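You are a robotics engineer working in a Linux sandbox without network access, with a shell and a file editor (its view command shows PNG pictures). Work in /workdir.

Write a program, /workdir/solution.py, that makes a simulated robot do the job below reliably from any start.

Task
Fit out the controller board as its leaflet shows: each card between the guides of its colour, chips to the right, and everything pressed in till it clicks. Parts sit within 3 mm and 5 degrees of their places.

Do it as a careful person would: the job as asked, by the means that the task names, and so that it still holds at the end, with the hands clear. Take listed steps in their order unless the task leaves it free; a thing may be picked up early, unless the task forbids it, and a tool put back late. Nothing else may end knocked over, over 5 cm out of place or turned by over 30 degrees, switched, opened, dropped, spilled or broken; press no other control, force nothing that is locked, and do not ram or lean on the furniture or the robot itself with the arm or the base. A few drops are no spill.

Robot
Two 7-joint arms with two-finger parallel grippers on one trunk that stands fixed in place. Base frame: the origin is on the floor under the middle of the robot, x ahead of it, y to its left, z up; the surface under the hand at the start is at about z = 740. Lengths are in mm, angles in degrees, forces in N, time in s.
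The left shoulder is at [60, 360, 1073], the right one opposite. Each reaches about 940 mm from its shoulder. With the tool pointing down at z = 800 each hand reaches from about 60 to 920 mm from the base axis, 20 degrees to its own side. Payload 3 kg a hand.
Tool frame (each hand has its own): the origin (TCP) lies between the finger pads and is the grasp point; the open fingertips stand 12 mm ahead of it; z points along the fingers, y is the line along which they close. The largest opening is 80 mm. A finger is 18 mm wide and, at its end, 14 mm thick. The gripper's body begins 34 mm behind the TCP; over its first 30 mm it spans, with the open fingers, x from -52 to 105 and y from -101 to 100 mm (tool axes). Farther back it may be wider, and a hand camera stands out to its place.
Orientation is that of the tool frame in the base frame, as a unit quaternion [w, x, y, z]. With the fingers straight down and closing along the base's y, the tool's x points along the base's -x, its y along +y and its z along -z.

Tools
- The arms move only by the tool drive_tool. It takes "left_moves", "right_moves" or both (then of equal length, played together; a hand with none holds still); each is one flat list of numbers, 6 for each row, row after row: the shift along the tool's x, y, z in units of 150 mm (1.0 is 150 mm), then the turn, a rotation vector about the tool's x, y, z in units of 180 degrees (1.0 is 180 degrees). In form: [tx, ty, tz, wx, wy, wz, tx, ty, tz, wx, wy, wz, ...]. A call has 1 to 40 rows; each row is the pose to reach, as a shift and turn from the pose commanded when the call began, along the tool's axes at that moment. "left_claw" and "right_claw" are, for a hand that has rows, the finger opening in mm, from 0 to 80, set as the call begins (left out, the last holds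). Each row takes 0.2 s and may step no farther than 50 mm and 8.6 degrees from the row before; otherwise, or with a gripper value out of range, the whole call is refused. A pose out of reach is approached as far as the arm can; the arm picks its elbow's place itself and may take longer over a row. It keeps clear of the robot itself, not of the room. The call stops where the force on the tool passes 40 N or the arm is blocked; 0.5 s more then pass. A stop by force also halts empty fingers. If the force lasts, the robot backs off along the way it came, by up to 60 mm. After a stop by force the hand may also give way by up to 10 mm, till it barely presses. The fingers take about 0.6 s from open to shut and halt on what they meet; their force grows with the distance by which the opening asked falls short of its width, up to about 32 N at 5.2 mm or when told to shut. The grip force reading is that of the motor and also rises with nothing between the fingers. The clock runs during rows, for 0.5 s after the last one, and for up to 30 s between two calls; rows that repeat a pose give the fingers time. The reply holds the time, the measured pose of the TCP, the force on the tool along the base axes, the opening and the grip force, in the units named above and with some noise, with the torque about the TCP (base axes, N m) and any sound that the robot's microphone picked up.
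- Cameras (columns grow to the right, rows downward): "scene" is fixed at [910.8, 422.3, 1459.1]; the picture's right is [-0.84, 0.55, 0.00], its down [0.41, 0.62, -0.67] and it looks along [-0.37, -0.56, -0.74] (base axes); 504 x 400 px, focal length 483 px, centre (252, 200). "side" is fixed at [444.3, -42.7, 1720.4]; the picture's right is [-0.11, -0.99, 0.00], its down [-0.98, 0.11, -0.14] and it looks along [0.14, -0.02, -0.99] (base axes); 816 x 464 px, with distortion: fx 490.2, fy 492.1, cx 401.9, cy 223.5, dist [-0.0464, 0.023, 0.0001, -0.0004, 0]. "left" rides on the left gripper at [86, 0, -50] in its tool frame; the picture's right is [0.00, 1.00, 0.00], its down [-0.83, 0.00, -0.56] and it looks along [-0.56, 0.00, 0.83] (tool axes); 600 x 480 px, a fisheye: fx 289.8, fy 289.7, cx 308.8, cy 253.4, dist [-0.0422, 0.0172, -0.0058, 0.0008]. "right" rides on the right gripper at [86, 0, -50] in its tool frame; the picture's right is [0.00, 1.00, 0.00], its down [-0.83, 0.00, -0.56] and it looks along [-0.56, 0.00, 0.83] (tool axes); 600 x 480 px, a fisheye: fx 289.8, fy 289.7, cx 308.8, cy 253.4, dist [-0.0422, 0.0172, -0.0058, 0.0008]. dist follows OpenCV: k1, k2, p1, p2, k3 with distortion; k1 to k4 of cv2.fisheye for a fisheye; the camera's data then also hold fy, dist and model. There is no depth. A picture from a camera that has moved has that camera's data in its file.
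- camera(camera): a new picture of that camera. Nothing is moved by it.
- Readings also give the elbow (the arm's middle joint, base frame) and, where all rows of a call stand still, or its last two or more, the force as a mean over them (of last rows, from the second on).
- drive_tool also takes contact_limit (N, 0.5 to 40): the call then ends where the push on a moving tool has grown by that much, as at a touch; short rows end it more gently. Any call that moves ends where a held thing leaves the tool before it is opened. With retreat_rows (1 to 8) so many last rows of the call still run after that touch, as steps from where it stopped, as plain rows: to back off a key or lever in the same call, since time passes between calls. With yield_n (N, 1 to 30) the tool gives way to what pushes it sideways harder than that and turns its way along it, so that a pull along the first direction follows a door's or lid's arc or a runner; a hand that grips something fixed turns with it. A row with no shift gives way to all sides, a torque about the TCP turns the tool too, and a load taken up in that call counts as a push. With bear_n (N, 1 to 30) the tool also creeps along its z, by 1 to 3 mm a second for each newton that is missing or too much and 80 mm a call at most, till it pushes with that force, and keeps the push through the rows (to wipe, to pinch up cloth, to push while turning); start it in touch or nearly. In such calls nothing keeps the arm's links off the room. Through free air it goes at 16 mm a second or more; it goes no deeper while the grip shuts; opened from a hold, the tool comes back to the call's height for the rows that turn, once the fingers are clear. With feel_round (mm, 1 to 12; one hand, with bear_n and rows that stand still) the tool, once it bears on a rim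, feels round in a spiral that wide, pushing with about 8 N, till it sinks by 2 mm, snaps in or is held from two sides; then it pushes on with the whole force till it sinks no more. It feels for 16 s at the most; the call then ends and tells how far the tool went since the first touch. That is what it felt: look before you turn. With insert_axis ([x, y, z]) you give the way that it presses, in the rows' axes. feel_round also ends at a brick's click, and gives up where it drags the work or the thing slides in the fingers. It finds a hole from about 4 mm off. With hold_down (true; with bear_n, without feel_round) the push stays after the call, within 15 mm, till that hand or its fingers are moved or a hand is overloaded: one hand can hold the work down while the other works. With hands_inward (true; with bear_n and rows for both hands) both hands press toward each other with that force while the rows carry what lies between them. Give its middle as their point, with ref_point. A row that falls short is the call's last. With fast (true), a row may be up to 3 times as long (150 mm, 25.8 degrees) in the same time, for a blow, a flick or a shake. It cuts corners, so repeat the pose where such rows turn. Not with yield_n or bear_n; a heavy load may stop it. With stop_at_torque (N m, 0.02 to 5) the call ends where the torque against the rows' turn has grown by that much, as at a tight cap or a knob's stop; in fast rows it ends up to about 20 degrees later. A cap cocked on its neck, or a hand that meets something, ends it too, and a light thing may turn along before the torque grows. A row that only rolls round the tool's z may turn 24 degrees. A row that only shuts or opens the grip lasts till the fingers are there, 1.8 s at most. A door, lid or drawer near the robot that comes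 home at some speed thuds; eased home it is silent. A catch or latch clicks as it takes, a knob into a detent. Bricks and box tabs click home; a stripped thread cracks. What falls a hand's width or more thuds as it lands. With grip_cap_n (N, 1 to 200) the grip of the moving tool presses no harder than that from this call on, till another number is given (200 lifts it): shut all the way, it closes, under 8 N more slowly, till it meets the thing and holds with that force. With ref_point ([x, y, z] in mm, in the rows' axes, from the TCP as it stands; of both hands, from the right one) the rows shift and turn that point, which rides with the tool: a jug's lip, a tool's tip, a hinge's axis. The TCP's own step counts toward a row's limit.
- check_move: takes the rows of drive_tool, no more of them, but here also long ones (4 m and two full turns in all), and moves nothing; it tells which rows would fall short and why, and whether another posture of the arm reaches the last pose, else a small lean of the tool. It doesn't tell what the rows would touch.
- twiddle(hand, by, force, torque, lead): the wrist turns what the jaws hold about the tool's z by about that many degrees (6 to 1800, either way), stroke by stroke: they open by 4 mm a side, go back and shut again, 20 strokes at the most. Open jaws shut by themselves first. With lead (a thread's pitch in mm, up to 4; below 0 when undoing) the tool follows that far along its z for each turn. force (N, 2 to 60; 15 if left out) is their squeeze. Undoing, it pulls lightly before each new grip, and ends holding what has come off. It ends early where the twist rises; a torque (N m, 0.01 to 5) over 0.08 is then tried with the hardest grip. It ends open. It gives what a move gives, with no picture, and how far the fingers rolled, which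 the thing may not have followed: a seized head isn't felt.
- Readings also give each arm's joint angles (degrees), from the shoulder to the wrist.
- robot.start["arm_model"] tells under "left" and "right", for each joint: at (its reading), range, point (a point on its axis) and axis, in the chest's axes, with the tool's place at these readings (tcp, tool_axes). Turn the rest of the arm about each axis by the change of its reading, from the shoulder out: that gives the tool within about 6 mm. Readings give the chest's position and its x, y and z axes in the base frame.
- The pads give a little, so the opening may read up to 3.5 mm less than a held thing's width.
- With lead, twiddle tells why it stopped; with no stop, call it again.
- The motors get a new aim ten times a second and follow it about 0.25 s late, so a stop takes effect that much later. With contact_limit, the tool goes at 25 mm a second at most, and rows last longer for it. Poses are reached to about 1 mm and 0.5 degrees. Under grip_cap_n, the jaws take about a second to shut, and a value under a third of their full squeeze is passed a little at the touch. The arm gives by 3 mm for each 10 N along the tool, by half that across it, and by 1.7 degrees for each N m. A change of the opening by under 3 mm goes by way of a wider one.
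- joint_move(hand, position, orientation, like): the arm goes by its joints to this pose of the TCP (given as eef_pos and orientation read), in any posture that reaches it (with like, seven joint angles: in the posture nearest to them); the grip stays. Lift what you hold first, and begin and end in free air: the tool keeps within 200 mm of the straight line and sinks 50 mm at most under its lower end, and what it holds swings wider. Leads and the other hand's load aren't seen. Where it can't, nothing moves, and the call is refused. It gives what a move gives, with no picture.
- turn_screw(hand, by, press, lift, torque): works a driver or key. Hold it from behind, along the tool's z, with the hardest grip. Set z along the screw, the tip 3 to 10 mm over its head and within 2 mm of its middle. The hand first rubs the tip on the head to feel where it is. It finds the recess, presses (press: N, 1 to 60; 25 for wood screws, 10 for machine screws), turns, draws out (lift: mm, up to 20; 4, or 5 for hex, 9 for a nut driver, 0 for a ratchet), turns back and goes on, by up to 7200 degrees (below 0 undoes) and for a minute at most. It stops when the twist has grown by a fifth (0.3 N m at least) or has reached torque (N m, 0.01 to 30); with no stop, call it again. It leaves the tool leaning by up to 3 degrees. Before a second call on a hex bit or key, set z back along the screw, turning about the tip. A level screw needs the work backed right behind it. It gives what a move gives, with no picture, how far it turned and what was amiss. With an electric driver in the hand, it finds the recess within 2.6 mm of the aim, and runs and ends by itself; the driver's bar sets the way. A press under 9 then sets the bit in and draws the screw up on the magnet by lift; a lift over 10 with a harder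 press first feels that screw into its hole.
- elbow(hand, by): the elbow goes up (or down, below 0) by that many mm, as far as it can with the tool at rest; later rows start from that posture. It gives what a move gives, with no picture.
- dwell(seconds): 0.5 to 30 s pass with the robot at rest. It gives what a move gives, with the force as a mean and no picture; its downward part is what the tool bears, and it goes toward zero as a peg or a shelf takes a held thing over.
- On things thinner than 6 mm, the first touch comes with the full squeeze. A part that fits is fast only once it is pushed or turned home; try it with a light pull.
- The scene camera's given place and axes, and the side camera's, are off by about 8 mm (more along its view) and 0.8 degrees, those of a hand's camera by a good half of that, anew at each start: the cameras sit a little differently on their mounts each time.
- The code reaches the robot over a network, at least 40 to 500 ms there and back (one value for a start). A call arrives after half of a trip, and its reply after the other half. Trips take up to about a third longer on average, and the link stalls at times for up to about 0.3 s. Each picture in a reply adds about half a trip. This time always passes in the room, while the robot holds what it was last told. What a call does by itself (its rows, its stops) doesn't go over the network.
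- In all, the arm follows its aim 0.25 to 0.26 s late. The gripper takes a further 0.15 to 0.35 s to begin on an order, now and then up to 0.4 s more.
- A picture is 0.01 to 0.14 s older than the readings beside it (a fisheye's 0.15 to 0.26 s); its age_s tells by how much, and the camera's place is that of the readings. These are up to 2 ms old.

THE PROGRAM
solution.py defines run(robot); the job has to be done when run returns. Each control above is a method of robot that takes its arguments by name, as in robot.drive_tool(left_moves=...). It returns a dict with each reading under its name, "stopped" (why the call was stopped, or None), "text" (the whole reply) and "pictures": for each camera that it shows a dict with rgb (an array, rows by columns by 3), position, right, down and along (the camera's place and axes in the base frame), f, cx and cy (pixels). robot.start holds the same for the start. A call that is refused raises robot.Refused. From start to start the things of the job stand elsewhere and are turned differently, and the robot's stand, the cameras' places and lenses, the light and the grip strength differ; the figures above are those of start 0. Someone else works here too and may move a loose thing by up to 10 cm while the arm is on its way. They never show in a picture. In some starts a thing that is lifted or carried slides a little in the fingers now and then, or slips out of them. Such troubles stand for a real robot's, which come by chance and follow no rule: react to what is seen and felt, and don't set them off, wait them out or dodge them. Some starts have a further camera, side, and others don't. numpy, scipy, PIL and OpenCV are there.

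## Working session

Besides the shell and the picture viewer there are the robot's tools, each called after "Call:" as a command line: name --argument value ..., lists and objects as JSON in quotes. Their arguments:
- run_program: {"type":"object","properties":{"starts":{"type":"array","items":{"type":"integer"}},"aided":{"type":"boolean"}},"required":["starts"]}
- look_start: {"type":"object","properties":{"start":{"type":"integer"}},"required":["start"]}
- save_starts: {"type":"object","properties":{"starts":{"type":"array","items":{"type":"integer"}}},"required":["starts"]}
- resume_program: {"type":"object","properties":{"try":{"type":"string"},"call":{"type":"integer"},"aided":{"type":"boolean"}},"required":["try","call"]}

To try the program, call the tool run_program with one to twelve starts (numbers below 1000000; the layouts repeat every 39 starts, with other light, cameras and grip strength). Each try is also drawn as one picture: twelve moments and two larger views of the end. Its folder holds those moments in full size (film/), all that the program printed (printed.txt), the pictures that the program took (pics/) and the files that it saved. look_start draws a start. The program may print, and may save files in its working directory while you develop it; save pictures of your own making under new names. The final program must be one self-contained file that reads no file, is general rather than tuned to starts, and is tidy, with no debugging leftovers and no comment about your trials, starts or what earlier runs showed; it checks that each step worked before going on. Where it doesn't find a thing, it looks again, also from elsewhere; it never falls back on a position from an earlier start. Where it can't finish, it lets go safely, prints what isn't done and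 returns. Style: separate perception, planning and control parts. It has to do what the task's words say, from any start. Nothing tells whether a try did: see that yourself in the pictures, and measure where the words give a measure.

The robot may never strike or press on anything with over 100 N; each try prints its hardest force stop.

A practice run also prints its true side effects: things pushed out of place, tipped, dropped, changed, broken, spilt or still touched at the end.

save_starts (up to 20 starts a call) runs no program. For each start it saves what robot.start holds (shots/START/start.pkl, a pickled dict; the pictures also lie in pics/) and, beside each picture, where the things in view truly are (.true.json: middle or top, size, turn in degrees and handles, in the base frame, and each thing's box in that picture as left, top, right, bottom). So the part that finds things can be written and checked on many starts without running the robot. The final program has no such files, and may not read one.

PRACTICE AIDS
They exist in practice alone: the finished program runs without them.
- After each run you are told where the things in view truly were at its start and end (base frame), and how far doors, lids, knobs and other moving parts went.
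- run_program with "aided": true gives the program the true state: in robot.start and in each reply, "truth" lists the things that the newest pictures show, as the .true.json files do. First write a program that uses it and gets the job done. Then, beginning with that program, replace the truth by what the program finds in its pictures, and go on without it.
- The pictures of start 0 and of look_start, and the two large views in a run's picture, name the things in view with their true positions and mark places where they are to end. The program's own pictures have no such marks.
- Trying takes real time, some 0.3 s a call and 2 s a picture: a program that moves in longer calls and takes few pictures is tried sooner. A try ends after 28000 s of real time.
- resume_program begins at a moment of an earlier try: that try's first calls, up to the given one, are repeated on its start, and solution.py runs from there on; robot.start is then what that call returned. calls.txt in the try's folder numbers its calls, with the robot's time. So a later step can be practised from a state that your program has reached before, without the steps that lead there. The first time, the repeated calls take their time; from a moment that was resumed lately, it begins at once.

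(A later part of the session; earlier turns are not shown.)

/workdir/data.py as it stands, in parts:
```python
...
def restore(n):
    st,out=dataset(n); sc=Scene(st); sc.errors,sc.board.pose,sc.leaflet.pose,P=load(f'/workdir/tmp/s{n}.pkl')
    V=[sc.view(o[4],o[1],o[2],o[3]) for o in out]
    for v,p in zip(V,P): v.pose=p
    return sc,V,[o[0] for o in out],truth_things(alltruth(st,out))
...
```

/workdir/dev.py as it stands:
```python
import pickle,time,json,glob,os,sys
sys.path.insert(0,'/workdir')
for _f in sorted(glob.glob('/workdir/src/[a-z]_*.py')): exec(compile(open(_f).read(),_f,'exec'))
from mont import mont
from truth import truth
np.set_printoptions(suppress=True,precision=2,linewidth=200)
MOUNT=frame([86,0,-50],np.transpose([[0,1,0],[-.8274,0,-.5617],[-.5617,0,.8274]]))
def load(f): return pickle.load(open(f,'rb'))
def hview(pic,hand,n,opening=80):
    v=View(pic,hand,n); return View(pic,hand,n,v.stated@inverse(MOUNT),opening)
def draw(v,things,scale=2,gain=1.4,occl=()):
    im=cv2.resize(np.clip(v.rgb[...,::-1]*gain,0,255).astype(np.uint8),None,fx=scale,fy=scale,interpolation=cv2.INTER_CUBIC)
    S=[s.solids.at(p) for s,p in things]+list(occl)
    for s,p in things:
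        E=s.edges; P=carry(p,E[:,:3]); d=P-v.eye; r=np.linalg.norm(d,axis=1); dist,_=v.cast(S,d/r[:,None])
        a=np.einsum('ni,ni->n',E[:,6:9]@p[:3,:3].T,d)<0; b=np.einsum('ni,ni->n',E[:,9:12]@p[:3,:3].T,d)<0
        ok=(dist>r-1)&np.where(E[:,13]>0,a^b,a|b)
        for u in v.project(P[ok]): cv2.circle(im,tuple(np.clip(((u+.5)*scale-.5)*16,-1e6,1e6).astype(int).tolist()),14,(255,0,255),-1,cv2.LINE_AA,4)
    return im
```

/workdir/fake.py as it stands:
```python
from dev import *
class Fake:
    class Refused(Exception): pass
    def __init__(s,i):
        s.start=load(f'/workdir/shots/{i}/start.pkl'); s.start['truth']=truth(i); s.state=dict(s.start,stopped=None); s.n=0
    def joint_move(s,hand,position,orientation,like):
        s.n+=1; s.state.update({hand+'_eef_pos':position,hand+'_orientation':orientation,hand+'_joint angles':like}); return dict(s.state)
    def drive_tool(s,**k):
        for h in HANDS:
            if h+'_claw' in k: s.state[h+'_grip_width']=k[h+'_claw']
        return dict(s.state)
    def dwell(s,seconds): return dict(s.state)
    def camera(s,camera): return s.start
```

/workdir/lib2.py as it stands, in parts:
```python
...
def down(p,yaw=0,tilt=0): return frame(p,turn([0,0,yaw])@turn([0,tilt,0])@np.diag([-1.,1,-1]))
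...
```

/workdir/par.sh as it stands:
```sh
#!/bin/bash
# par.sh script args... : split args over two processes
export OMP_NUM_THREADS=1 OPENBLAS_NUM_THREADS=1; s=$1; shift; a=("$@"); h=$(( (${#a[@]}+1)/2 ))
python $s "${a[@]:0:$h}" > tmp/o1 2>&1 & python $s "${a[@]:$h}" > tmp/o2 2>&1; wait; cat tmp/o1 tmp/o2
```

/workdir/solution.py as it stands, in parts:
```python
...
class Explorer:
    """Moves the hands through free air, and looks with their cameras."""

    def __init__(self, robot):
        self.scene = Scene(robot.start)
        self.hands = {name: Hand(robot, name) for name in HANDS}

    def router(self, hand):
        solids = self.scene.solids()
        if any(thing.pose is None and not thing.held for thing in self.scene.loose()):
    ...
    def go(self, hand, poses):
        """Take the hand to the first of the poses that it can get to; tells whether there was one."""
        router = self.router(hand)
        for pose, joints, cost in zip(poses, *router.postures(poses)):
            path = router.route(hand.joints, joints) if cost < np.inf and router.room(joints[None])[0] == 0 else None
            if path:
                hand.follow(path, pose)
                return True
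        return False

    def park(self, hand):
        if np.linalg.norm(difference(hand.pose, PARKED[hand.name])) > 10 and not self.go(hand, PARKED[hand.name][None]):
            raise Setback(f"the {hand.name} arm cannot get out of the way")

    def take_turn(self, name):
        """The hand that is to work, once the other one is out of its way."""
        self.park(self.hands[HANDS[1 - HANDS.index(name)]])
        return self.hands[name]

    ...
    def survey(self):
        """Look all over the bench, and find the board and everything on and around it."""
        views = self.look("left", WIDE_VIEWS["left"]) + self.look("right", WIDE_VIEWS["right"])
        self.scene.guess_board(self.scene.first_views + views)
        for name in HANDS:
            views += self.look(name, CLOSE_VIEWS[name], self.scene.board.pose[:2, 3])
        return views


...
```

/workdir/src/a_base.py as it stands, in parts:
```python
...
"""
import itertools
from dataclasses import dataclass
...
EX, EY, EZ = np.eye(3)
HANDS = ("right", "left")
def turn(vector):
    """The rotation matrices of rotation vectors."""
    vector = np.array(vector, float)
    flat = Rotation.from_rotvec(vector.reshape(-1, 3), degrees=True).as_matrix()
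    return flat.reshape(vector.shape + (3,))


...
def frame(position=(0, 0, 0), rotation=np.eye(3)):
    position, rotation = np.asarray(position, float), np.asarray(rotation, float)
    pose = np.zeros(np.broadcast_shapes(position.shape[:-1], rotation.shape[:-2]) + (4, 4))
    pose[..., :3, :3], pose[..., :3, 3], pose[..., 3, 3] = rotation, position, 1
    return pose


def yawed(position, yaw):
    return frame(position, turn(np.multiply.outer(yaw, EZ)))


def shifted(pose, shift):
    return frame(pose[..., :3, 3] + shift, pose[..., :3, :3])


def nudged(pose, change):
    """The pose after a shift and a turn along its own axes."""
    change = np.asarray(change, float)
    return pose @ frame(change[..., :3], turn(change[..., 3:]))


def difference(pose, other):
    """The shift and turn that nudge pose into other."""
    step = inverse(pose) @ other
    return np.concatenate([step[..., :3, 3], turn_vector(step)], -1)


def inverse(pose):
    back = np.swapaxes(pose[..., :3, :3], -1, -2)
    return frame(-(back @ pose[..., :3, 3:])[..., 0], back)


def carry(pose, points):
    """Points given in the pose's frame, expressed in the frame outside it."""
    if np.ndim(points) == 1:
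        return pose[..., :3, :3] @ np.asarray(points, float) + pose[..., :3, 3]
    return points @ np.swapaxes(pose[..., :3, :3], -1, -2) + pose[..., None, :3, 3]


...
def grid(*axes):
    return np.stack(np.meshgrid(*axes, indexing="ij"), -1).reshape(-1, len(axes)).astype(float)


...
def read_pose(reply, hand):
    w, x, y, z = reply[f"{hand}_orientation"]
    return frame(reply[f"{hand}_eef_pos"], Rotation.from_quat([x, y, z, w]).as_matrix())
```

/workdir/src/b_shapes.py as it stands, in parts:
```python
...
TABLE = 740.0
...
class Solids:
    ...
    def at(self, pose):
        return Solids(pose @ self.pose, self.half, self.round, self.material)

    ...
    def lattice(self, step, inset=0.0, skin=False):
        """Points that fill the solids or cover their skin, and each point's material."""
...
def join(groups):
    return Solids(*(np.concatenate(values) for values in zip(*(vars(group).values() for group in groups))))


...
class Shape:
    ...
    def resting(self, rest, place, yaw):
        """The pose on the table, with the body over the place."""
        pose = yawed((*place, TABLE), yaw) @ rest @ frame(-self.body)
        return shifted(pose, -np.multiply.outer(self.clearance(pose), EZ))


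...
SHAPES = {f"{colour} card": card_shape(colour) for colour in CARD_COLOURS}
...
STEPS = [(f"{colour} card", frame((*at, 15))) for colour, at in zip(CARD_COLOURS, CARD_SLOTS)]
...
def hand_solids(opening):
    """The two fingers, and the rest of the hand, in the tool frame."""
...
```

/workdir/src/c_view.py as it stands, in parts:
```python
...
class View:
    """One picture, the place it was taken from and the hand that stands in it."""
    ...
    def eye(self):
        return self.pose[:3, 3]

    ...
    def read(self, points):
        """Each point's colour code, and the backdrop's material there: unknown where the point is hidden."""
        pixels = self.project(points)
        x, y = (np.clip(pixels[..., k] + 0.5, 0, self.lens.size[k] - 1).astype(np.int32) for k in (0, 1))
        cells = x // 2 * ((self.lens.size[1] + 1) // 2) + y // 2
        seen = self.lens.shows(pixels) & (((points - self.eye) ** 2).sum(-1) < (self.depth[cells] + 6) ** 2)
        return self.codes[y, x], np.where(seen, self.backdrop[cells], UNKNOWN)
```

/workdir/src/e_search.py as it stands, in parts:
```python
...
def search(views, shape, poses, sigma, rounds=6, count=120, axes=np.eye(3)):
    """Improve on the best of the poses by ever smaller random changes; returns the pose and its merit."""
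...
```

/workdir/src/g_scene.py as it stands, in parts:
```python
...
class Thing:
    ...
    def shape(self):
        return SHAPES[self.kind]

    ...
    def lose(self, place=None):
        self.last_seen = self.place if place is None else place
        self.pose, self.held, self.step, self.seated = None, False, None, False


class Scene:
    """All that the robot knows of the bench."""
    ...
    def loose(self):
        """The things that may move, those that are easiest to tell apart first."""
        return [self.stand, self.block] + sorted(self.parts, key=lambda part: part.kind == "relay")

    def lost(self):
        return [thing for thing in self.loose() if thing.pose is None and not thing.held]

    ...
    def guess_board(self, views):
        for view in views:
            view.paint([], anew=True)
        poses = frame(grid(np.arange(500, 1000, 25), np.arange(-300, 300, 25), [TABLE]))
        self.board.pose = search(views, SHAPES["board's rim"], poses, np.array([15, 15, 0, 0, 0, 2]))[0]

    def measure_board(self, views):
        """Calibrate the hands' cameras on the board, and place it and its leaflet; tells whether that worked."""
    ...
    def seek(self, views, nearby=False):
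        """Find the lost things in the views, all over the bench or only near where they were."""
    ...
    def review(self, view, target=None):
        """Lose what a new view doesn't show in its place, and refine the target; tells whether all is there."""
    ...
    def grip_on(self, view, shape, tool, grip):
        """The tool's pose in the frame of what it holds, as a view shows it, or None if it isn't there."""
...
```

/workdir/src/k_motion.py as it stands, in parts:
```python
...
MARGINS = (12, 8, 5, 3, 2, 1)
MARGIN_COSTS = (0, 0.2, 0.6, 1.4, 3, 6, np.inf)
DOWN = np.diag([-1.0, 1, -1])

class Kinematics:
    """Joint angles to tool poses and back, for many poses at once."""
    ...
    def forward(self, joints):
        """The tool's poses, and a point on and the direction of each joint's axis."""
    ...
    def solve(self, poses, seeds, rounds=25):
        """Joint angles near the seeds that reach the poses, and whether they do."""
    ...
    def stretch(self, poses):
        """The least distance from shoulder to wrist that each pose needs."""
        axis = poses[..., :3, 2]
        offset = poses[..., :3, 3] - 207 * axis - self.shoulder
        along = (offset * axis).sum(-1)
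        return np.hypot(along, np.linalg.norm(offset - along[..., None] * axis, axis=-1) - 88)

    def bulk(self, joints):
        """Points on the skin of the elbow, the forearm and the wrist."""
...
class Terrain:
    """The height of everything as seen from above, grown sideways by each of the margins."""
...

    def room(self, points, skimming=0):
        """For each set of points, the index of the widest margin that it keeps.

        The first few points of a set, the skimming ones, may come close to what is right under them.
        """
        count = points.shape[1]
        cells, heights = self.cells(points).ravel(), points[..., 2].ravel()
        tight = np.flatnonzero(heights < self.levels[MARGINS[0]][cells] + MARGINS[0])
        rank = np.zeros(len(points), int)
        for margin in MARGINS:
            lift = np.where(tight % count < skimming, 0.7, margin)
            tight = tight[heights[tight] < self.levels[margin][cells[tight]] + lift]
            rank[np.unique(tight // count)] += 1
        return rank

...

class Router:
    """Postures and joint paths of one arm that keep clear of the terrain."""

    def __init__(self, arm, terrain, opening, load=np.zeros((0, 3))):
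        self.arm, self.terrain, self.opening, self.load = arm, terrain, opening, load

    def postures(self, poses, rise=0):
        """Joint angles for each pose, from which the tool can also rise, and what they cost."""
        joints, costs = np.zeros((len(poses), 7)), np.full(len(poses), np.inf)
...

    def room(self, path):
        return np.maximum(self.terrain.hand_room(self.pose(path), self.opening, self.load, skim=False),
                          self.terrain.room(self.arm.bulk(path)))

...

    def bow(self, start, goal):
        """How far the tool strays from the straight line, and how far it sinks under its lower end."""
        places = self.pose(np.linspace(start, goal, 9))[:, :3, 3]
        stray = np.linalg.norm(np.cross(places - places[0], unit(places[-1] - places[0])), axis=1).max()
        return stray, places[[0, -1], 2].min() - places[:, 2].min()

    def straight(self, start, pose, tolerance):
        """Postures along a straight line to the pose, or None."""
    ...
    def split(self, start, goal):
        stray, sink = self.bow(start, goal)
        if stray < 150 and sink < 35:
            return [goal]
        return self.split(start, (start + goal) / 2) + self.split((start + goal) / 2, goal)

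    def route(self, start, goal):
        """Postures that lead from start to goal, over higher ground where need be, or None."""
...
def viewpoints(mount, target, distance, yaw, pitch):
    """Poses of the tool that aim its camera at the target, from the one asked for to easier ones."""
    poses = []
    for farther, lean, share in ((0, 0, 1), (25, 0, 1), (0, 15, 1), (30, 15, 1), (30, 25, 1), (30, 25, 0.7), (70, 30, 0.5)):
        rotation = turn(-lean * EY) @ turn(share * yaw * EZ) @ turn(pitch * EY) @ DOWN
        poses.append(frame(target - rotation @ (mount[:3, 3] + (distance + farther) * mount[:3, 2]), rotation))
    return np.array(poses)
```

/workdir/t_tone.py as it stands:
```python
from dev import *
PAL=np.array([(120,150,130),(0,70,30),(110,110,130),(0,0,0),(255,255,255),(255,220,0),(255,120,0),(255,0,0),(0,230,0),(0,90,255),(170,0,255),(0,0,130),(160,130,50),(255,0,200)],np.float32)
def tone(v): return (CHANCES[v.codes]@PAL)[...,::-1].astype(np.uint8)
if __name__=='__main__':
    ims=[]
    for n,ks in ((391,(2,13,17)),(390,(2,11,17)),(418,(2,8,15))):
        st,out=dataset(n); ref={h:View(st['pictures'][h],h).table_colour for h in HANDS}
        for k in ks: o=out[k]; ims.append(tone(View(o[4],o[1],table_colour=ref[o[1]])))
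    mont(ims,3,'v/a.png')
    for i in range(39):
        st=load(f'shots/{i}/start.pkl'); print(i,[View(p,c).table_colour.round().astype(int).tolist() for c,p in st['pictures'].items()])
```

```bash
cd /workdir && python - <<'E'
def sub(f,a,b,n=1):
    s=open(f).read(); assert a in s,(f,a); open(f,'w').write(s.replace(a,b,n))
s=open('src/k_motion.py').read()
a=s.index('    def room(self, points, skimming=0):'); b=s.index('class Router:')
s=s[:a]+'''    def room(self, points, skim=False):
        """For each set of points, the index of the widest margin that it keeps.

        Points that skim may come close to what is right under them.
        """
        cells, heights = self.cells(points).ravel(), points[..., 2].ravel()
        tight = np.flatnonzero(heights < self.levels[MARGINS[0]][cells] + MARGINS[0])
        rank = np.zeros(len(points), int)
        for margin in MARGINS:
            tight = tight[heights[tight] < self.levels[margin][cells[tight]] + (0.7 if skim else margin)]
            rank[np.unique(tight // points.shape[1])] += 1
        return rank

    def room_at(self, poses, points, skim=False):
        """The same for points that are carried to each of the poses."""
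        poses, points = poses.astype(np.float32), points.astype(np.float32)
        return np.concatenate([self.room(carry(poses[k:k + 400], points), skim) for k in range(0, len(poses) + 1, 400)])

    def free_spots(self, low, high, count=3):
        """Places between two corners with much bare table around them."""
        room = cv2.distanceTransform((self.height < TABLE + 1).astype(np.uint8), cv2.DIST_L2, 5)
        places = grid(np.arange(low[0], high[0], 10), np.arange(low[1], high[1], 10))
        room = np.minimum(room.ravel()[self.cells(places)], 125)
        score = np.where(room > 40, room - 0.1 * np.linalg.norm(places - places.mean(0), axis=1), -np.inf)
        spots = []
        while len(spots) < count and score.max() > -np.inf:
            spots.append(places[score.argmax()])
            score[np.linalg.norm(places - spots[-1], axis=1) < 150] = -np.inf
        return spots


def hand_skin():
    """Points on the shut fingers, and on the rest of the hand with some room to spare."""
    fingers, rest = hand_solids(0.02)
    tips = np.unique(fingers.lattice(6, skin=True)[0].round(2), axis=0)
    fine, coarse = (rest.lattice(step, inset=-1.5, skin=True)[0] for step in (8, 16))
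    return tips, np.vstack([fine[fine[:, 2] > -53], coarse[coarse[:, 2] <= -53]])


FINGER_SKIN, HAND_SKIN = hand_skin()


def finger_skin(opening):
    return FINGER_SKIN + np.outer(np.sign(FINGER_SKIN[:, 1]), EY * opening / 2)


'''+s[b:]
s=s.replace('''MARGIN_COSTS = (0, 0.2, 0.6, 1.4, 3, 6, np.inf)
''','''MARGIN_COSTS = np.array([0, 0.2, 0.6, 1.4, 3, 6, np.inf])
SAFE_HEIGHT = TABLE + 110
''')
s=s.replace('''        self.arm, self.terrain, self.opening, self.load = arm, terrain, opening, load
''','''        self.arm, self.terrain = arm, terrain
        self.skin = np.vstack([finger_skin(opening), load, HAND_SKIN])
''').replace('opening, load=np.zeros((0, 3))):\n        self.arm','opening=0.0, load=np.zeros((0, 3))):\n        self.arm')
a=s.index('    def room(self, path):'); b=s.index('    def bow(')
s=s[:a]+'''    def rise(self, poses):
        """How far the hand and its load have to rise to be over all that may stand on the table."""
        return SAFE_HEIGHT - poses[..., 2, 3] - (poses[..., 2, :3] @ self.skin.T).min(-1)

    def approach(self, pose):
        """From how high above a pose the hand has to move with care."""
        rises = np.arange(10, 101, 5)
        return rises[self.terrain.room_at(shifted(pose, np.outer(rises, EZ)), self.skin).clip(1).argmin()]

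    def room(self, path):
        return np.maximum(self.terrain.room_at(self.pose(path), self.skin), self.terrain.room(self.arm.bulk(path)))

    def is_free(self, start, goal):
        path = np.linspace(start, goal, int(np.abs(goal - start).max() / 1.5) + 3)
        rank, rise = self.room(path), self.rise(self.pose(path))
        return rank.max() <= max(1, rank[0], rank[-1]) and rank[1:-1].max() < len(MARGINS) \\
            and rise.max() <= max(12, rise[0] + 1, rise[-1] + 1)

'''+s[b:]
s=s.replace('''    for farther, lean, share in ((0, 0, 1), (25, 0, 1), (0, 15, 1), (30, 15, 1), (30, 25, 1), (30, 25, 0.7), (70, 30, 0.5)):
''','''    for farther, lean, share in ((0, 0, 1), (25, 0, 1), (0, 15, 1), (30, 15, 1), (30, 25, 1), (30, 25, 0.7),
                                 (70, 30, 0.5)):
''')
open('src/k_motion.py','w').write(s)
E
cat > src/l_plan.py <<'E'
PAD = grid(np.arange(-8.5, 9), [0], np.arange(-9.5, 12))
# How much wider than a part the fingers may be opened beside it, and what that costs.
GAPS = ((14, 0), (9, 0.4), (6, 1.2), (3.5, 3))
TRANSFER_COST, PRESS_COST = 4, 2.5
# The range of y in which each hand keeps clear of the other arm when that is parked.
DOMAINS = {"right": (-np.inf, 250), "left": (-200, np.inf)}


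@lru_cache(None)
def grasps_of(shape):
    """Ways to hold a shape, but for its symmetry: the tool's poses in its frame, and what each costs."""
    poses, costs = [], []
    for yaw, pitch in itertools.product(range(0, max(360 // shape.turns, 90), 90), range(-180, 180, 5)):
        body, rotation = yawed(shape.body, yaw), turn(pitch * EY) @ DOWN
        half, pad = np.abs(shape.half @ body[:3, :3]), PAD @ rotation.T
        side = -1 if rotation[0, 2] < 0 else 1
        across = np.append(side * (half[0] - 1.5 - (side * pad[:, 0]).max() - 2.5 * np.arange(-4, 10)), 0)
        places = grid(across, [0], np.arange(half[2] + 8, -half[2] - 9, -2.5))
        face, scale = ((3.5, 1, half[2]), 2.2) if shape.turns > 2 else (half, 1)
        touching = (np.abs(places[:, None] + pad) < face).all(-1)
        area = touching.sum(1) + 1e-6
        on_pad = touching @ PAD / area[:, None]
        off_centre = np.abs(places[:, 0] + on_pad @ rotation[0])
        tools = body @ frame(places, rotation)
        cost = (180 / (scale * area) - 0.6).clip(0) + 0.15 * off_centre + 0.04 * (np.abs(on_pad[:, 0]) + half[1])
        for k in np.flatnonzero((scale * area > 45) & (off_centre < 6) & (on_pad[:, 2] > 0.9)):
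            x, y, z = carry(inverse(tools[k]), shape.skin).T
            shallow = (np.abs(places[k] - 11 * rotation[:, 2]) > half).any()
            if shallow and z.min() > -28 and not ((np.abs(y) > half[1] + 0.2) & (np.abs(x) < 11) & (z < 14)).any():
                poses.append(tools[k])
                costs.append(cost[k])
    return np.array(poses), np.array(costs)


def width_at(shape, grips):
    """How wide the shape is between the fingers."""
    return 2 * (shape.half[0] + 0 * grips[..., 0, 1] if shape.turns > 2 else np.abs(grips[..., :3, 1]) @ shape.half)


@dataclass(eq=False)
class Stop:
    """A place where a part can be let go: on the "table", in a "slot", or "loosely" or "home" in its socket."""
    way: str
    pose: np.ndarray
    holder: Thing = None

    @property
    def final(self):
        return self.way in ("loosely", "home")


@dataclass
class Transfer:
    """One hand takes a part with one grip and lets it go at a stop, where it is to have the target's pose."""
    hand: str
    grip: np.ndarray
    opening: float
    stop: Stop
    target: np.ndarray
    release: float
    cost: float


def socket_stops(shape, socket):
    loosely = [Stop("loosely", shifted(socket, (shape.entry - 2.5) * EZ))] if shape.entry < 20 else []
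    return [Stop("home", socket)] + loosely


class Planner:
    """Finds the cheapest chain of transfers that takes a part to one of its goals."""

    def __init__(self, arms, solids, shape, failures=(), held=None):
        """Failures are pairs of a hand and a tool's pose to be avoided; held is the hand and grip that have it."""
        self.terrain, self.shape, self.failures, self.held = Terrain(solids), shape, failures, held
        self.routers = [Router(arms[name], self.terrain) for name in HANDS]
        self.grips, self.grip_costs = grasps_of(shape)
        if held:
            self.grips, self.grip_costs = np.vstack([self.grips, [held[1]]]), np.append(self.grip_costs, 0)
        self.widths = width_at(shape, self.grips).round()
        self.families = np.unique(self.grips[:, :3, :3].round(3) + 0, axis=0, return_inverse=True)[1].ravel()
        self.ratings = {}

    def clearance_costs(self, tools, widths, ease):
        """What the hand's closeness to other things costs at each pose, and the best opening there."""
        costs, openings = np.full(len(tools), np.inf), np.zeros(len(tools))
        tilt, slant = np.degrees(np.arccos((-tools[:, 2, 2]).clip(-1, 1))), np.abs(tools[:, 2, 1])
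        rows = np.flatnonzero((tilt < 62) & (slant < 0.42) & (tools[:, 2, 3] > TABLE + 12))
        body = MARGIN_COSTS[self.terrain.room_at(tools[rows], HAND_SKIN)]
        rows, body = rows[body < np.inf], body[body < np.inf]
        for width, (gap, penalty) in itertools.product(np.unique(widths), GAPS):
            some = rows[(widths[rows] == width) & (costs[rows] > penalty * ease[rows])]
            fingers = finger_skin(min(width + gap, 80))
            cost = MARGIN_COSTS[self.terrain.room_at(tools[some], fingers, skim=True)] + penalty * ease[some]
            openings[some[cost < costs[some]]] = width + gap
            costs[some] = np.minimum(costs[some], cost)
        costs[rows] += body + (tilt[rows] / 50) ** 2 + 8 * slant[rows]
        return costs, openings

    def reach_costs(self, tools, families, clearance):
        """What each pose costs each arm; one posture is sought for each family of like poses."""
        costs = np.full((len(HANDS), len(tools)), np.inf)
        for cost, name, router in zip(costs, HANDS, self.routers):
            stretch, (low, high) = router.arm.stretch(tools), DOMAINS[name]
            rows = np.flatnonzero((clearance < np.inf) & (stretch < 712) & (low < tools[:, 1, 3])
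                                  & (tools[:, 1, 3] < high))
            rows = rows[np.argsort(clearance[rows])]
            _, first, family = np.unique(families[rows], return_index=True, return_inverse=True)
            cost[rows] = router.postures(tools[rows[first]], 110)[1][family] + (stretch[rows] - 690).clip(0) / 15
            for _, failed in filter(lambda failure: failure[0] == name, self.failures):
                cost[rows] += 2.5 * (np.linalg.norm(difference(failed, tools[rows]), axis=1) < 22)
        return costs

    def rate(self, stops):
        """For each stop, hand and grip: the cost, and the part's spin and the opening that go with it."""
        new = [stop for stop in stops if stop not in self.ratings]
        if new:
            tools = np.array([stop.pose for stop in new])[:, None, None] @ self.shape.spins[:, None] @ self.grips
            layout, tools = tools.shape[:3], tools.reshape(-1, 4, 4)
            stop, spin, grip = np.indices(layout).reshape(3, -1)
            ease = np.array([0.4 if stop.final else 1 for stop in new])
            clearance, openings = self.clearance_costs(tools, self.widths[grip], ease[stop])
            families = np.ravel_multi_index((stop, spin, self.families[grip]), layout)
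            costs = (clearance + self.reach_costs(tools, families, clearance)).reshape(-1, *layout)
            for stop, cost, opening in zip(new, costs.swapaxes(0, 1), openings.reshape(layout)):
                self.ratings[stop] = cost.min(1), cost.argmin(1), opening
        return np.array([self.ratings[stop][0] for stop in stops])

    def choice(self, stop, hand, grip):
        _, spins, openings = self.ratings[stop]
        return self.shape.spins[spins[hand, grip]], openings[spins[hand, grip], grip]

    def chain(self, start, goals, between):
        """The first transfer of the cheapest chain, or None. With no start, the part is in a hand."""
        stops = goals + between
        rates = self.rate(stops)
        to_go = np.array([PRESS_COST * (stop.way == "loosely") for stop in goals] + [np.inf] * len(between))
        for _ in range(4):
            holding = (rates + to_go[:, None, None]).min(0) + self.grip_costs + TRANSFER_COST
            to_go[len(goals):] = (rates[len(goals):] + holding).min((1, 2))
        if start:
            totals = self.rate([start])[0] + holding
            hand, grip = np.unravel_index(totals.argmin(), totals.shape)
            cost, (spin, opening) = totals[hand, grip], self.choice(start, hand, grip)
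        else:
            hand, grip = HANDS.index(self.held[0]), -1
            cost, spin, opening = holding[hand, grip], np.eye(4), 0
        if cost == np.inf:
            return None
        stop = stops[(rates[:, hand, grip] + to_go).argmin()]
        last_spin, release = self.choice(stop, hand, grip)
        return Transfer(HANDS[hand], spin @ self.grips[grip], opening, stop, stop.pose @ last_spin @ inverse(spin),
                        release, cost)

    def table_stops(self, spots, rests):
        return [Stop("table", self.shape.resting(rest, spot, yaw)) for spot in spots for rest in rests
                for yaw in range(0, 360 // self.shape.turns if abs(rest[2, 2]) > 0.9 else 360, 45)]

    def plan(self, pose, goals, slots, spots):
        """The next transfer for a part, by way of slots and spots on the table where that is better."""
        start, between, best = None if self.held else Stop("table", pose), [], None
        if start and self.rate([start]).min() == np.inf:
            return None
        rests = self.shape.rests[[rest[2, 2] > -0.9 and abs(rest[2, 0]) < 0.9 for rest in self.shape.rests]]
        for more, bound in (([], 3), (slots, 4.5), (self.table_stops(spots, rests), np.inf)):
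            between += more
            best = self.chain(start, goals, between)
            if best and best.cost < bound * TRANSFER_COST:
                break
        return best

    def press(self, pose):
        """The hand and the tool's pose with which shut fingers best touch the top of the part, or None."""
        leans = np.vstack([[0, 0, 0], *(angle * grid((-1, 1))[:, :1] * axis for angle in (15, 25, 35) for axis in (EX, EY))])
        rotations = (turn(np.outer(np.arange(0, 360, 15), EZ))[:, None] @ turn(leans) @ DOWN).reshape(-1, 3, 3)
        lowest = -np.sign(rotations[:, 2].round(3)) * [9, 14, 12]
        tools = frame(carry(pose, self.shape.corners[:, 2].max() * EZ), rotations) @ frame(-lowest)
        clearance = (MARGIN_COSTS[self.terrain.room_at(tools, np.vstack([FINGER_SKIN, HAND_SKIN]))]
                     + 12 * (1 + rotations[:, 2, 2]))
        costs = clearance + self.reach_costs(tools, np.arange(len(tools)), clearance)
        hand, best = np.unravel_index(costs.argmin(), costs.shape)
        return (HANDS[hand], tools[best]) if costs.min() < np.inf else None
E
cat > src/p_arm.py <<'E'
# ======================================================================================
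# Control
# ======================================================================================

class Setback(Exception):
    """A step did not go as planned; the robot has to look and plan again."""


class Hand:
    """One arm's moves, its latest readings, and the part that it holds."""

    def __init__(self, robot, name):
        self.robot, self.name = robot, name
        self.kinematics = Kinematics(robot.start, name)
        self.part = self.grip = None
        self.clicks = 0
        self.note(robot.start)
        self.mount = inverse(self.pose) @ View(robot.start["pictures"][name], name).stated

    def note(self, reply):
        self.pose = read_pose(reply, self.name)
        self.joints = self.kinematics.solve(self.pose[None], np.array([reply[f"{self.name}_joint angles"]]), 4)[0][0]
        self.opening = reply[f"{self.name}_grip_width"]
        self.clicks += bool(re.search(r"heard:.*(snap|click)", reply["text"]))
        return reply

    def call(self, control, **arguments):
        try:
            return self.note(getattr(self.robot, control)(**arguments))
        except self.robot.Refused as refusal:
            raise Setback(f"the {self.name} arm refused a move: {refusal}") from None

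    def has_hold(self):
        return self.part is not None and abs(self.opening + 1 - width_at(self.part.shape, self.grip)) < 3

    def height_over(self, pose):
        return self.pose[2, 3] - pose[2, 3]

    def follow(self, path):
        """Go through the postures."""
        if path is None:
            raise Setback(f"the {self.name} arm has no free way")
        for joints in path:
            pose = self.kinematics.forward(joints)[0]
            x, y, z, w = Rotation.from_matrix(pose[:3, :3]).as_quat().tolist()
            reply = self.call("joint_move", hand=self.name, position=pose[:3, 3].tolist(), orientation=[w, x, y, z],
                              like=joints.tolist())
            if reply["stopped"]:
                raise Setback(f"the {self.name} arm was stopped on its way")

    def drive(self, rise=0, rows=1, opening=None, **options):
        """A move straight up or down."""
        step = np.append(rise * self.pose[2, :3] / 150, np.zeros(3))
        options[f"{self.name}_moves"] = np.outer(np.arange(1, rows + 1) / rows, step).ravel().tolist()
        if opening is not None:
            options[f"{self.name}_claw"] = float(np.clip(opening, 0, 80))
        return self.call("drive_tool", **options)

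    def grope(self, rise, force):
        """Move slowly up or down until the push has grown by the force; tells whether it did."""
        return bool(self.drive(rise, int(min(abs(rise) / 4 + 1, 40)), contact_limit=force)["stopped"])

    def feel_in(self, force, width):
        """Feel downward for a hole and push into it."""
        self.drive(rows=2, bear_n=force, feel_round=width, insert_axis=(-self.pose[2, :3]).tolist())

    def set_opening(self, opening):
        self.drive(opening=opening)
        if opening and abs(self.opening - min(opening, 80)) > 1.5:
            self.drive(rows=3, opening=opening)

    def picture(self):
        self.call("dwell", seconds=0.5)
        return self.robot.camera(camera=self.name)["pictures"][self.name]
E
cat > src/q_job.py <<'E'
# Views as (x, y, distance, yaw, pitch): wide ones in front of the robot, the others from a place of interest.
WIDE_VIEWS = {"right": ((520, -270, 330, 0, 20), (780, -320, 330, 0, 10)),
              "left": ((520, 120, 330, 0, 20), (760, 200, 330, 0, 15))}
CLOSE_VIEWS = {"right": ((-10, -100, 200, -70, 15), (0, -100, 250, 0, 5), (-150, -110, 260, 60, 25),
                         (0, -100, 200, 100, 20), (10, -80, 190, 170, 34)),
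               "left": ((0, 70, 210, 70, 15), (0, 70, 250, 0, 5), (-150, 90, 260, -60, 25),
                        (0, 70, 210, -100, 20), (10, 70, 200, -170, 34))}
LOCAL_VIEWS = ((0, 0, 250, -75, 20), (0, 0, 280, 0, 10), (0, 0, 250, 75, 20), (0, 0, 230, 150, 30))
CHECK_VIEWS = ((0, -90, 190, -70, 0), (0, -90, 200, 0, -10), (10, 70, 250, 0, -5))
PARKED = {"right": frame((400, -390, 1040), DOWN), "left": frame((400, 450, 1040), DOWN)}


class Explorer:
    """Moves the hands through free air, and looks with their cameras."""

    def __init__(self, robot):
        self.scene = Scene(robot.start)
        self.hands = {name: Hand(robot, name) for name in HANDS}

    def router(self, hand):
        load = carry(inverse(hand.grip), hand.part.shape.skin) if hand.part else np.zeros((0, 3))
        return Router(hand.kinematics, Terrain(self.scene.solids()), hand.opening, load)

    def go(self, hand, poses):
        """Take the hand to the first of the poses that it can get to; tells whether there was one."""
        router = self.router(hand)
        poses = poses[router.rise(poses) < 8]
        for joints, cost in zip(*router.postures(poses)):
            path = router.route(hand.joints, joints) if cost < np.inf and router.room(joints[None])[0] == 0 else None
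            if path:
                hand.follow(path)
                return True
        return False

    def go_straight(self, hand, pose, tolerance=2):
        hand.follow(Router(hand.kinematics, None).straight(hand.joints, pose, tolerance))

    def hover(self, hand, pose):
        """Take the hand to a safe height right over a pose, in a posture from which it can go down."""
        router = self.router(hand)
        rise = max(router.rise(pose), 0)
        (low,), (cost,) = router.postures(pose[None], rise)
        high = router.follow(low, shifted(pose, rise * EZ)) if cost < np.inf else None
        hand.follow(None if high is None else router.route(hand.joints, high))

    def lift(self, hand):
        """Take the hand straight up to a safe height."""
        pose, rise = hand.pose, self.router(hand).rise(hand.pose)
        if rise > 55:
            self.go_straight(hand, shifted(pose, 40 * EZ), tolerance=0.5)
        if rise > 12:
            self.go_straight(hand, shifted(pose, rise * EZ))

    def park(self, hand):
        there = np.linalg.norm(difference(hand.pose, PARKED[hand.name])) < 10
        if not there and not self.go(hand, shifted(PARKED[hand.name], np.outer((0, 40), EZ))):
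            raise Setback(f"the {hand.name} arm cannot get out of the way")

    def take_turn(self, name):
        """The hand that is to work, once the other one is out of its way."""
        self.park(self.hands[HANDS[1 - HANDS.index(name)]])
        return self.hands[name]

    def view(self, hand):
        picture = hand.picture()
        return self.scene.view(picture, hand.name, hand.pose, hand.opening)

    def look(self, name, stations, origin=(0, 0)):
        hand = self.take_turn(name)
        return [self.view(hand) for x, y, *aim in stations
                if self.go(hand, viewpoints(hand.mount, np.array([x + origin[0], y + origin[1], TABLE + 10]), *aim))]

    def survey(self):
        """Look all over the bench, and find the board and everything on and around it."""
        scene, first = self.scene, self.scene.leaflet.pose is None
        views = self.look("left", WIDE_VIEWS["left"]) + self.look("right", WIDE_VIEWS["right"])
        if first:
            scene.guess_board(scene.first_views + views)
        for name in HANDS:
            views += self.look(name, CLOSE_VIEWS[name], scene.board.pose[:2, 3])
        if first and not scene.measure_board(views):
            scene.first_views += views
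            scene.board.pose = scene.leaflet.pose = None
            raise Setback("the board was not found")
        scene.seek(views)

    def find_lost(self):
        """Look for lost things where they were last, and then everywhere."""
        searched = []
        for thing in self.scene.lost():
            place = thing.last_seen
            if thing.pose is None and place is not None and all(np.linalg.norm(place - p) > 100 for p in searched):
                searched.append(place)
                self.scene.seek(self.look(HANDS[int(place[1] > 60)], LOCAL_VIEWS, place), nearby=True)
        if self.scene.lost():
            self.survey()


class Handler(Explorer):
    """Picks parts up, puts them down and presses them home."""

    def check_around(self, view, target):
        if not self.scene.review(view, target):
            raise Setback("something is no longer where it was")

    def pick(self, part, transfer):
        hand = self.take_turn(transfer.hand)
        hand.set_opening(transfer.opening)
        self.hover(hand, part.pose @ transfer.grip)
        self.check_around(self.view(hand), part)
        tool = part.pose @ transfer.grip
        approach = self.router(hand).approach(tool)
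        self.go_straight(hand, shifted(tool, approach * EZ))
        if hand.grope(-approach, 4) and hand.height_over(tool) > 2:
            part.lose()
            raise Setback(f"the fingers met something beside the {part.kind}")
        hand.set_opening(0)
        hand.part, hand.grip = part, nudged(transfer.grip, difference(tool, hand.pose) * (IN_HAND > 0))
        part.pose, part.held, part.step = None, True, None
        if not hand.has_hold():
            self.let_go(hand, transfer.opening).lose(tool[:3, 3])
            raise Setback(f"the fingers did not close on the {part.kind} as expected")
        self.lift(hand)

    def let_go(self, hand, opening):
        """Open the fingers; returns the part, which is taken to stay where they held it."""
        part = hand.part
        hand.set_opening(opening)
        part.pose, part.held = hand.pose @ inverse(hand.grip), False
        hand.part = hand.grip = None
        return part

    def check_grip(self, hand):
        """Look at how the part sits in the fingers; returns the view and whether it has slid."""
        view, before = self.view(hand), hand.grip
        grip = self.scene.grip_on(view, hand.part.shape, hand.pose, hand.grip) if hand.has_hold() else None
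        if grip is None:
            raise Setback(f"the {hand.part.kind} is not in the fingers as it was")
        hand.grip = grip
        view.hand.append(hand.part.shape.solids.at(hand.pose @ inverse(grip)))
        return view, np.linalg.norm(difference(before, grip) / (3 * IN_HAND + 1e-3 + 9 * (IN_HAND == 0))) > 1

    def place(self, hand, transfer):
        """Put the held part at its stop; tells whether it did, or has to be planned for anew as it has slid."""
        stop, part = transfer.stop, hand.part
        target = transfer.target if stop.holder is None else inverse(stop.holder.pose) @ transfer.target
        self.hover(hand, transfer.target @ hand.grip)
        view, slid = self.check_grip(hand)
        self.check_around(view, stop.holder)
        target = target if stop.holder is None else stop.holder.pose @ target
        depth = {"table": 0, "loosely": 2.5, "slot": 22 if "card" in part.kind else 10}.get(stop.way, part.shape.entry)
        for width in (3, 4, 6):
            if slid or self.line_up(hand, target, depth + 9):
                self.lift(hand)
                return False
            if self.put_in(hand, stop.way, target, depth, width):
                self.let_go(hand, transfer.release)
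                part.pose = target
                self.lift(hand)
                return True
        raise Setback(f"the {part.kind} did not go in")

    def line_up(self, hand, target, height):
        """Hold the part right over its target; tells whether it has slid too far for that."""
        self.go_straight(hand, shifted(target @ hand.grip, height * EZ))
        slid = self.check_grip(hand)[1]
        wanted = shifted(target @ hand.grip, height * EZ)
        if not slid and np.linalg.norm(difference(hand.pose, wanted)) > 0.7:
            self.go_straight(hand, wanted)
        return slid

    def put_in(self, hand, way, target, depth, width):
        """Lower the part by feel; tells whether it may be let go. If not, it has been drawn out again."""
        tool, clicks = target @ hand.grip, hand.clicks
        touched = hand.grope(-hand.height_over(tool) - (4 if way == "home" else 7), 3)
        if touched and way != "table" and (way != "slot" or hand.height_over(tool) > 1.5):
            hand.feel_in(22 if way == "home" else 8, width)
        left = hand.height_over(tool)
        hand.part.seated = hand.clicks > clicks and way in ("home", "loosely")
        if hand.part.seated or (touched and left < {"table": 4, "slot": 3, "loosely": 1.2, "home": -np.inf}[way]):
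            return True
        return hand.grope(max(depth - left, 0) + 3, 12) and way == "home" and left < 9

    def put_aside(self, hand, spots):
        """Set the held part down on bare table, however it sits in the fingers."""
        router, part = self.router(hand), hand.part
        yaws = turn(np.outer(np.arange(0, 360, 45), EZ))
        poses = np.concatenate([frame((*spot, TABLE), rotations) for spot in spots
                                for rotations in (yaws @ DOWN, yaws @ hand.pose[:3, :3])])
        poses = shifted(poses, np.outer(router.rise(poses) - SAFE_HEIGHT + TABLE, EZ))
        tool = poses[router.postures(poses, 110)[1].argmin()]
        self.hover(hand, tool)
        self.go_straight(hand, shifted(tool, 50 * EZ))
        hand.grope(-70, 3)
        self.let_go(hand, hand.opening + 15).lose()
        self.lift(hand)

    def press(self, part, name, tool):
        """Push a part that stands in its socket home with the fingertips."""
        hand = self.take_turn(name)
        hand.set_opening(0)
        self.hover(hand, tool)
        self.check_around(self.view(hand), part)
        self.go_straight(hand, shifted(tool, 22 * EZ))
        clicks = hand.clicks
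        touched = hand.grope(-26, 4) and hand.height_over(tool) < part.shape.entry
        for force in (20, 28):
            if touched and hand.clicks == clicks:
                hand.grope(-hand.height_over(tool) - 12, force)
        part.seated = touched and (hand.clicks > clicks or abs(hand.height_over(tool)) < 1.5)
        if part.seated:
            part.pose = self.scene.socket(part.step)
        self.lift(hand)
        if not part.seated:
            part.lose()
            raise Setback(f"the {part.kind} did not click when pressed")
E
cat > src/r_run.py <<'E'
class Job(Handler):
    """Works through the leaflet's steps."""

    def __init__(self, robot):
        super().__init__(robot)
        self.arms = {name: hand.kinematics for name, hand in self.hands.items()}
        self.failures = []

    def part_in(self, step):
        return next((part for part in self.scene.parts if part.step == step), None)

    def undone(self):
        return [step for step in range(len(STEPS)) if not (self.part_in(step) and self.part_in(step).seated)]

    def busy_hand(self):
        return next((hand for hand in self.hands.values() if hand.part), None)

    def spots(self, terrain):
        return terrain.free_spots((max(self.scene.board.pose[0, 3] - 370, 380), -440), (740, 280))

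    def shut_in(self):
        """The steps whose sockets no hand could get at once the parts before them are in."""
        scene, steps = self.scene, []
        solids = scene.solids(*scene.loose())
        for step, (kind, _) in enumerate(STEPS):
            stops = socket_stops(SHAPES[kind], scene.socket(step))
            if len(stops) > 1 and Planner(self.arms, solids, SHAPES[kind]).rate(stops).min() == np.inf:
                steps.append(step)
            solids.append(SHAPES[kind].solids.at(scene.socket(step)))
        return steps

    def plan(self, part, goals=None, without=()):
        """The next transfer of a part toward its goals; with none, to any bare spot on the table."""
        hand = self.busy_hand()
        planner = Planner(self.arms, self.scene.solids(part, *without), part.shape, self.failures,
                          hand and (hand.name, hand.grip))
        if goals is None:
            spots = self.spots(Terrain(self.scene.solids()))
            return planner.plan(part.pose, planner.table_stops(spots, part.shape.rests), [], [])
        holder, slots = self.scene.slots(part.kind)
        others = [other.place for other in self.scene.parts if other is not part and other.pose is not None]
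        slots = [Stop("slot", holder.pose @ slot, holder) for slot in slots
                 if all(np.linalg.norm(carry(holder.pose @ slot, part.shape.body) - place) > 22 for place in others)]
        return planner.plan(part.pose, goals, slots, self.spots(planner.terrain))

    def next_transfer(self, kind, goals):
        """Which part to take and how: one of the kind, or else a neighbour that is in its way."""
        free = [part for part in self.scene.parts if part.pose is not None and part.step is None]
        wanted = [part for part in free if part.kind == kind]
        plans = [(part, transfer) for part in wanted for transfer in [self.plan(part, goals)] if transfer]
        if plans:
            return min(plans, key=lambda plan: plan[1].cost)
        for part in wanted:
            near = [other for other in free if other is not part and np.linalg.norm(other.place - part.place) < 140]
            if near and self.plan(part, goals, near):
                for other in sorted(near, key=lambda other: np.linalg.norm(other.place - part.place)):
                    transfer = self.plan(other)
                    if transfer:
                        return other, transfer
        for part in wanted:
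            part.lose()
        raise Setback(f"there is no way to take a {kind} to its place")

    def advance(self, step, loosely):
        """Do the next thing that brings a step nearer to its end."""
        kind, socket, hand, part = STEPS[step][0], self.scene.socket(step), self.busy_hand(), self.part_in(step)
        goals = socket_stops(SHAPES[kind], socket)[loosely:]
        if hand:
            part = hand.part
            transfer = self.plan(part, goals if part.kind == kind else None)
            if transfer is None:
                return self.put_aside(self.take_turn(hand.name), self.spots(Terrain(self.scene.solids())))
        elif part:
            press = Planner(self.arms, self.scene.solids(part), part.shape, self.failures).press(socket)
            if press is None:
                raise Setback(f"no hand can press on the {kind}")
            self.failures.append(press)
            return self.press(part, *press)
        else:
            part, transfer = self.next_transfer(kind, goals)
            self.failures.append((transfer.hand, part.pose @ transfer.grip))
            self.pick(part, transfer)
            self.failures.pop()
        hand = self.take_turn(transfer.hand)
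        self.failures.append((hand.name, transfer.target @ hand.grip))
        if self.place(hand, transfer) and transfer.stop.final:
            part.step = step
        self.failures.pop()

    def recover(self):
        """Get the hands up, and note what they have lost."""
        for hand in self.hands.values():
            if hand.part and not hand.has_hold():
                self.let_go(hand, hand.opening).lose()
            self.lift(hand)

    def persist(self, done, action, tries=16):
        """Repeat an action until it has done its work, looking again after each setback."""
        self.failures = []
        for _ in range(tries):
            try:
                self.recover()
                if self.scene.lost():
                    self.find_lost()
                if done():
                    return
                action()
            except Setback as setback:
                print(f"Trying again, as {setback}.")
        raise Setback("too many tries failed")

    def inspect(self):
        """Look at the board, and reopen the steps whose parts are missing or stand too high."""
        views = self.look("right", CHECK_VIEWS, self.scene.board.pose[:2, 3])
        for part, height in self.scene.heights(views).items():
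            if np.isnan(height):
                part.lose()
            elif height > 3:
                part.pose, part.seated = shifted(part.pose, height * EZ), False

    def work(self):
        self.persist(lambda: self.scene.leaflet.pose is not None, self.survey, tries=3)
        for step in self.shut_in():
            self.persist(lambda: self.part_in(step), lambda: self.advance(step, loosely=True))
        for _ in range(2):
            for step in self.undone():
                self.persist(lambda: step not in self.undone(), lambda: self.advance(step, loosely=False))
            self.inspect()
            if not self.undone():
                return

    def withdraw(self):
        """Let go of what is held, and take the hands clear."""
        for hand in self.hands.values():
            try:
                self.recover()
                if hand.part:
                    self.put_aside(hand, self.spots(Terrain(self.scene.solids())))
                self.park(hand)
            except Setback as setback:
                print(f"While withdrawing, {setback}.")


def run(robot):
    job = Job(robot)
    try:
        job.work()
    except Setback as setback:
        print(f"Giving up, as {setback}.")
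    job.withdraw()
    left = [STEPS[step][0] for step in job.undone()]
    print(f"Not done: {', '.join(left)}." if left else "All parts have clicked home.")
E
sed -i 's/^import itertools$/import itertools\nimport re/' src/a_base.py
cat > t_plan.py <<'E'
from data import *
from fake import Fake
for n in map(int,sys.argv[1:]):
    sc,V,tags,TT=restore(n)
    for t,p in zip(sc.loose(),load(f'tmp/p{n}.pkl')): t.pose=p
    R=Fake(n%39); J=Job(R); J.scene=sc; t0=time.time(); early=J.shut_in(); print(n,sc.board.pose[:2,3].round(),early,round(time.time()-t0,1))
    out=[]
    for step,loosely in [(s,True) for s in early]+[(s,False) for s in range(13)]:
        kind=STEPS[step][0]; socket=sc.socket(step); t0=time.time(); txt=kind.split()[0]+':'
        for k in range(6):
            part=J.part_in(step)
            if part and (loosely or part.seated): break
            if part:
                p=Planner(J.arms,sc.solids(part),part.shape).press(socket); txt+=' press'+(p[0][0]+'%d'%np.degrees(np.arccos(-p[1][2,2])) if p else 'NONE'); part.seated=True; part.pose=socket; continue
            try: part,tr=J.next_transfer(kind,socket_stops(SHAPES[kind],socket)[loosely:])
            except Setback as e: txt+=' FAIL'; break
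            tl=lambda P: round(np.degrees(np.arccos(min(1,-P[2,2]))))
            w=width_at(part.shape,tr.grip)
            txt+=f" {'' if part.kind==kind else '('+part.kind+')'}{tr.hand[0]}{w:.0f}+{tr.opening-w:.0f}/{tl(part.pose@tr.grip)}>{tr.stop.way}{tl(tr.target@tr.grip)}+{tr.release-w:.0f} z{tr.grip[2,3]-part.shape.body[2]-part.shape.half[2]:.0f} c{tr.cost:.1f}"
            part.pose=tr.target
            if tr.stop.final: part.step=step; part.seated=tr.stop.way=='home'
        out.append(txt+f' [{time.time()-t0:.0f}s]')
    print('  '+' | '.join(out),flush=True)
E
python - <<'E'
from data import *
for k,s in SHAPES.items():
    if s.entry: t=time.time(); g=grasps_of(s); print(k,len(g[0]),round(time.time()-t,1),end='; ')
E
time ./par.sh t_plan.py 432 434
```

```text
white card 3830 1.4; red card 3814 1.4; yellow card 3814 1.4; green card 3814 1.4; blue card 3814 1.4; relay 9608 1.1; memory cell 6458 0.6; capacitor 5870 0.7; fuse 6610 0.7; orange plug 8603 0.7; green plug 6736 0.7; 432 [721.  -9.] [] 14.6
  white: l44+14/3>home0+14 z0 c5.5 [2s] | red: l44+14/3>home0+14 z0 c5.5 [2s] | yellow: l44+14/3>home0+14 z0 c5.5 [2s] | green: l44+14/3>home0+14 z0 c5.6 [2s] | blue: r44+14/3>home0+14 z0 c5.5 [2s] | relay: r28+14/5>home5+14 z-2 c4.8 [7s] | relay: r28+6/5>table5+14 z-4 c16.4 r28+14/45>home45+14 z3 c8.3 [6s] | memory: r17+14/5>home5+14 z-10 c4.4 [5s] | capacitor: r30+14/5>home5+14 z-10 c4.6 [5s] | fuse: r29+14/30>slot60+14 z-2 c19.4 r9+14/50>home50+9 z-2 c8.6 [3s] | fuse: FAIL [0s] | orange: r14+14/0>home0+14 z-4 c4.3 [1s] | green: l14+14/15>home15+9 z3 c5.4 [1s]
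434 [720. -60.] [] 14.7
  white: l44+14/3>home0+14 z0 c5.5 [2s] | red: l44+14/3>home0+14 z0 c5.5 [2s] | yellow: r44+14/3>home0+14 z0 c5.5 [2s] | green: r44+14/3>home0+14 z0 c5.5 [2s] | blue: r44+14/3>home0+14 z0 c5.5 [2s] | relay: r28+14/10>home10+14 z-7 c4.7 [7s] | relay: l21+14/5>table5+14 z-10 c9.0 r28+14/5>home5+14 z-10 c4.6 [7s] | memory: r17+14/5>home5+14 z-10 c4.4 [5s] | capacitor: r30+14/5>home5+14 z-10 c4.6 [4s] | fuse: r29+14/30>slot60+14 z-4 c19.3 r9+14/50>home50+9 z-2 c8.8 [7s] | fuse: r29+14/14>table15+14 z-17 c25.8 r29+14/30>slot60+14 z-4 c18.5 l9+14/40>home40+14 z3 c8.4 [5s] | orange: l21+14/10>home10+14 z-2 c4.9 [1s] | green: r14+14/5>home5+9 z0 c5.4 [1s]
real	1m3.269s
user	1m52.234s
sys	0m1.384s
```

```bash
cd /workdir && python - <<'E'
from data import *
from fake import Fake
n=432
sc,V,tags,TT=restore(n)
for t,p in zip(sc.loose(),load(f'tmp/p{n}.pkl')): t.pose=p
for t in sc.loose(): print(t.kind,t.place,t.pose[:3,2],t.pose[:3,0])
J=Job(Fake(n%39)); J.scene=sc
for part in sc.parts[9:11]:
    P=Planner(J.arms,sc.solids(part),part.shape); st=Stop('table',part.pose); r=P.rate([st]); print(r.min((0,2)))
    tools=(part.pose@part.shape.spins[:,None]@P.grips).reshape(-1,4,4); c,o=P.clearance_costs(tools,np.tile(P.widths,2),np.ones(len(tools))); print(c.min(),(c<np.inf).sum())
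E
```

```text
stand [560.38  79.47 753.5 ] [-0.  0.  1.] [-0.99  0.1  -0.  ]
block [ 575.35 -118.29  747.5 ] [-0. -0.  1.] [1. 0. 0.]
white card [560.01  76.26 821.37] [-0.01 -0.05  1.  ] [ 0.99 -0.11  0.  ]
red card [552.59   4.49 821.36] [-0.01 -0.05  1.  ] [ 0.99 -0.1   0.  ]
yellow card [567.42 147.73 821.38] [-0.01 -0.05  1.  ] [ 0.99 -0.11  0.  ]
green card [556.18  40.23 821.02] [-0.02 -0.05  1.  ] [ 0.99 -0.1   0.01]
blue card [563.82 111.94 821.35] [-0.01 -0.05  1.  ] [ 0.99 -0.11  0.  ]
memory cell [ 764.35 -286.23  757.  ] [-0. -0.  1.] [-0.6  0.8  0. ]
capacitor [459.09 -82.24 763.  ] [-0.  0.  1.] [ 0.93 -0.37  0.  ]
fuse [ 697.77 -265.46  744.5 ] [-1.   -0.02 -0.  ] [ 0.02 -1.   -0.  ]
fuse [ 857.36 -269.41  744.5 ] [ 0.12 -0.99  0.  ] [0.99 0.12 0.  ]
orange plug [ 812.38 -332.05  759.5 ] [-0.  0.  1.] [0.14 0.99 0.  ]
green plug [ 387.51 -134.49  759.5 ] [0. 0. 1.] [ 0.4   0.91 -0.  ]
relay [ 778.95 -212.24  750.5 ] [ 0.97 -0.23  0.  ] [ 0.23  0.97 -0.  ]
relay [ 507.83 -290.87  767.5 ] [-0.  0.  1.] [ 0.49  0.87 -0.  ]
[ 0. inf]
1.7340632435913527e-08 368
[inf inf]
0.09000000936855315 204
```

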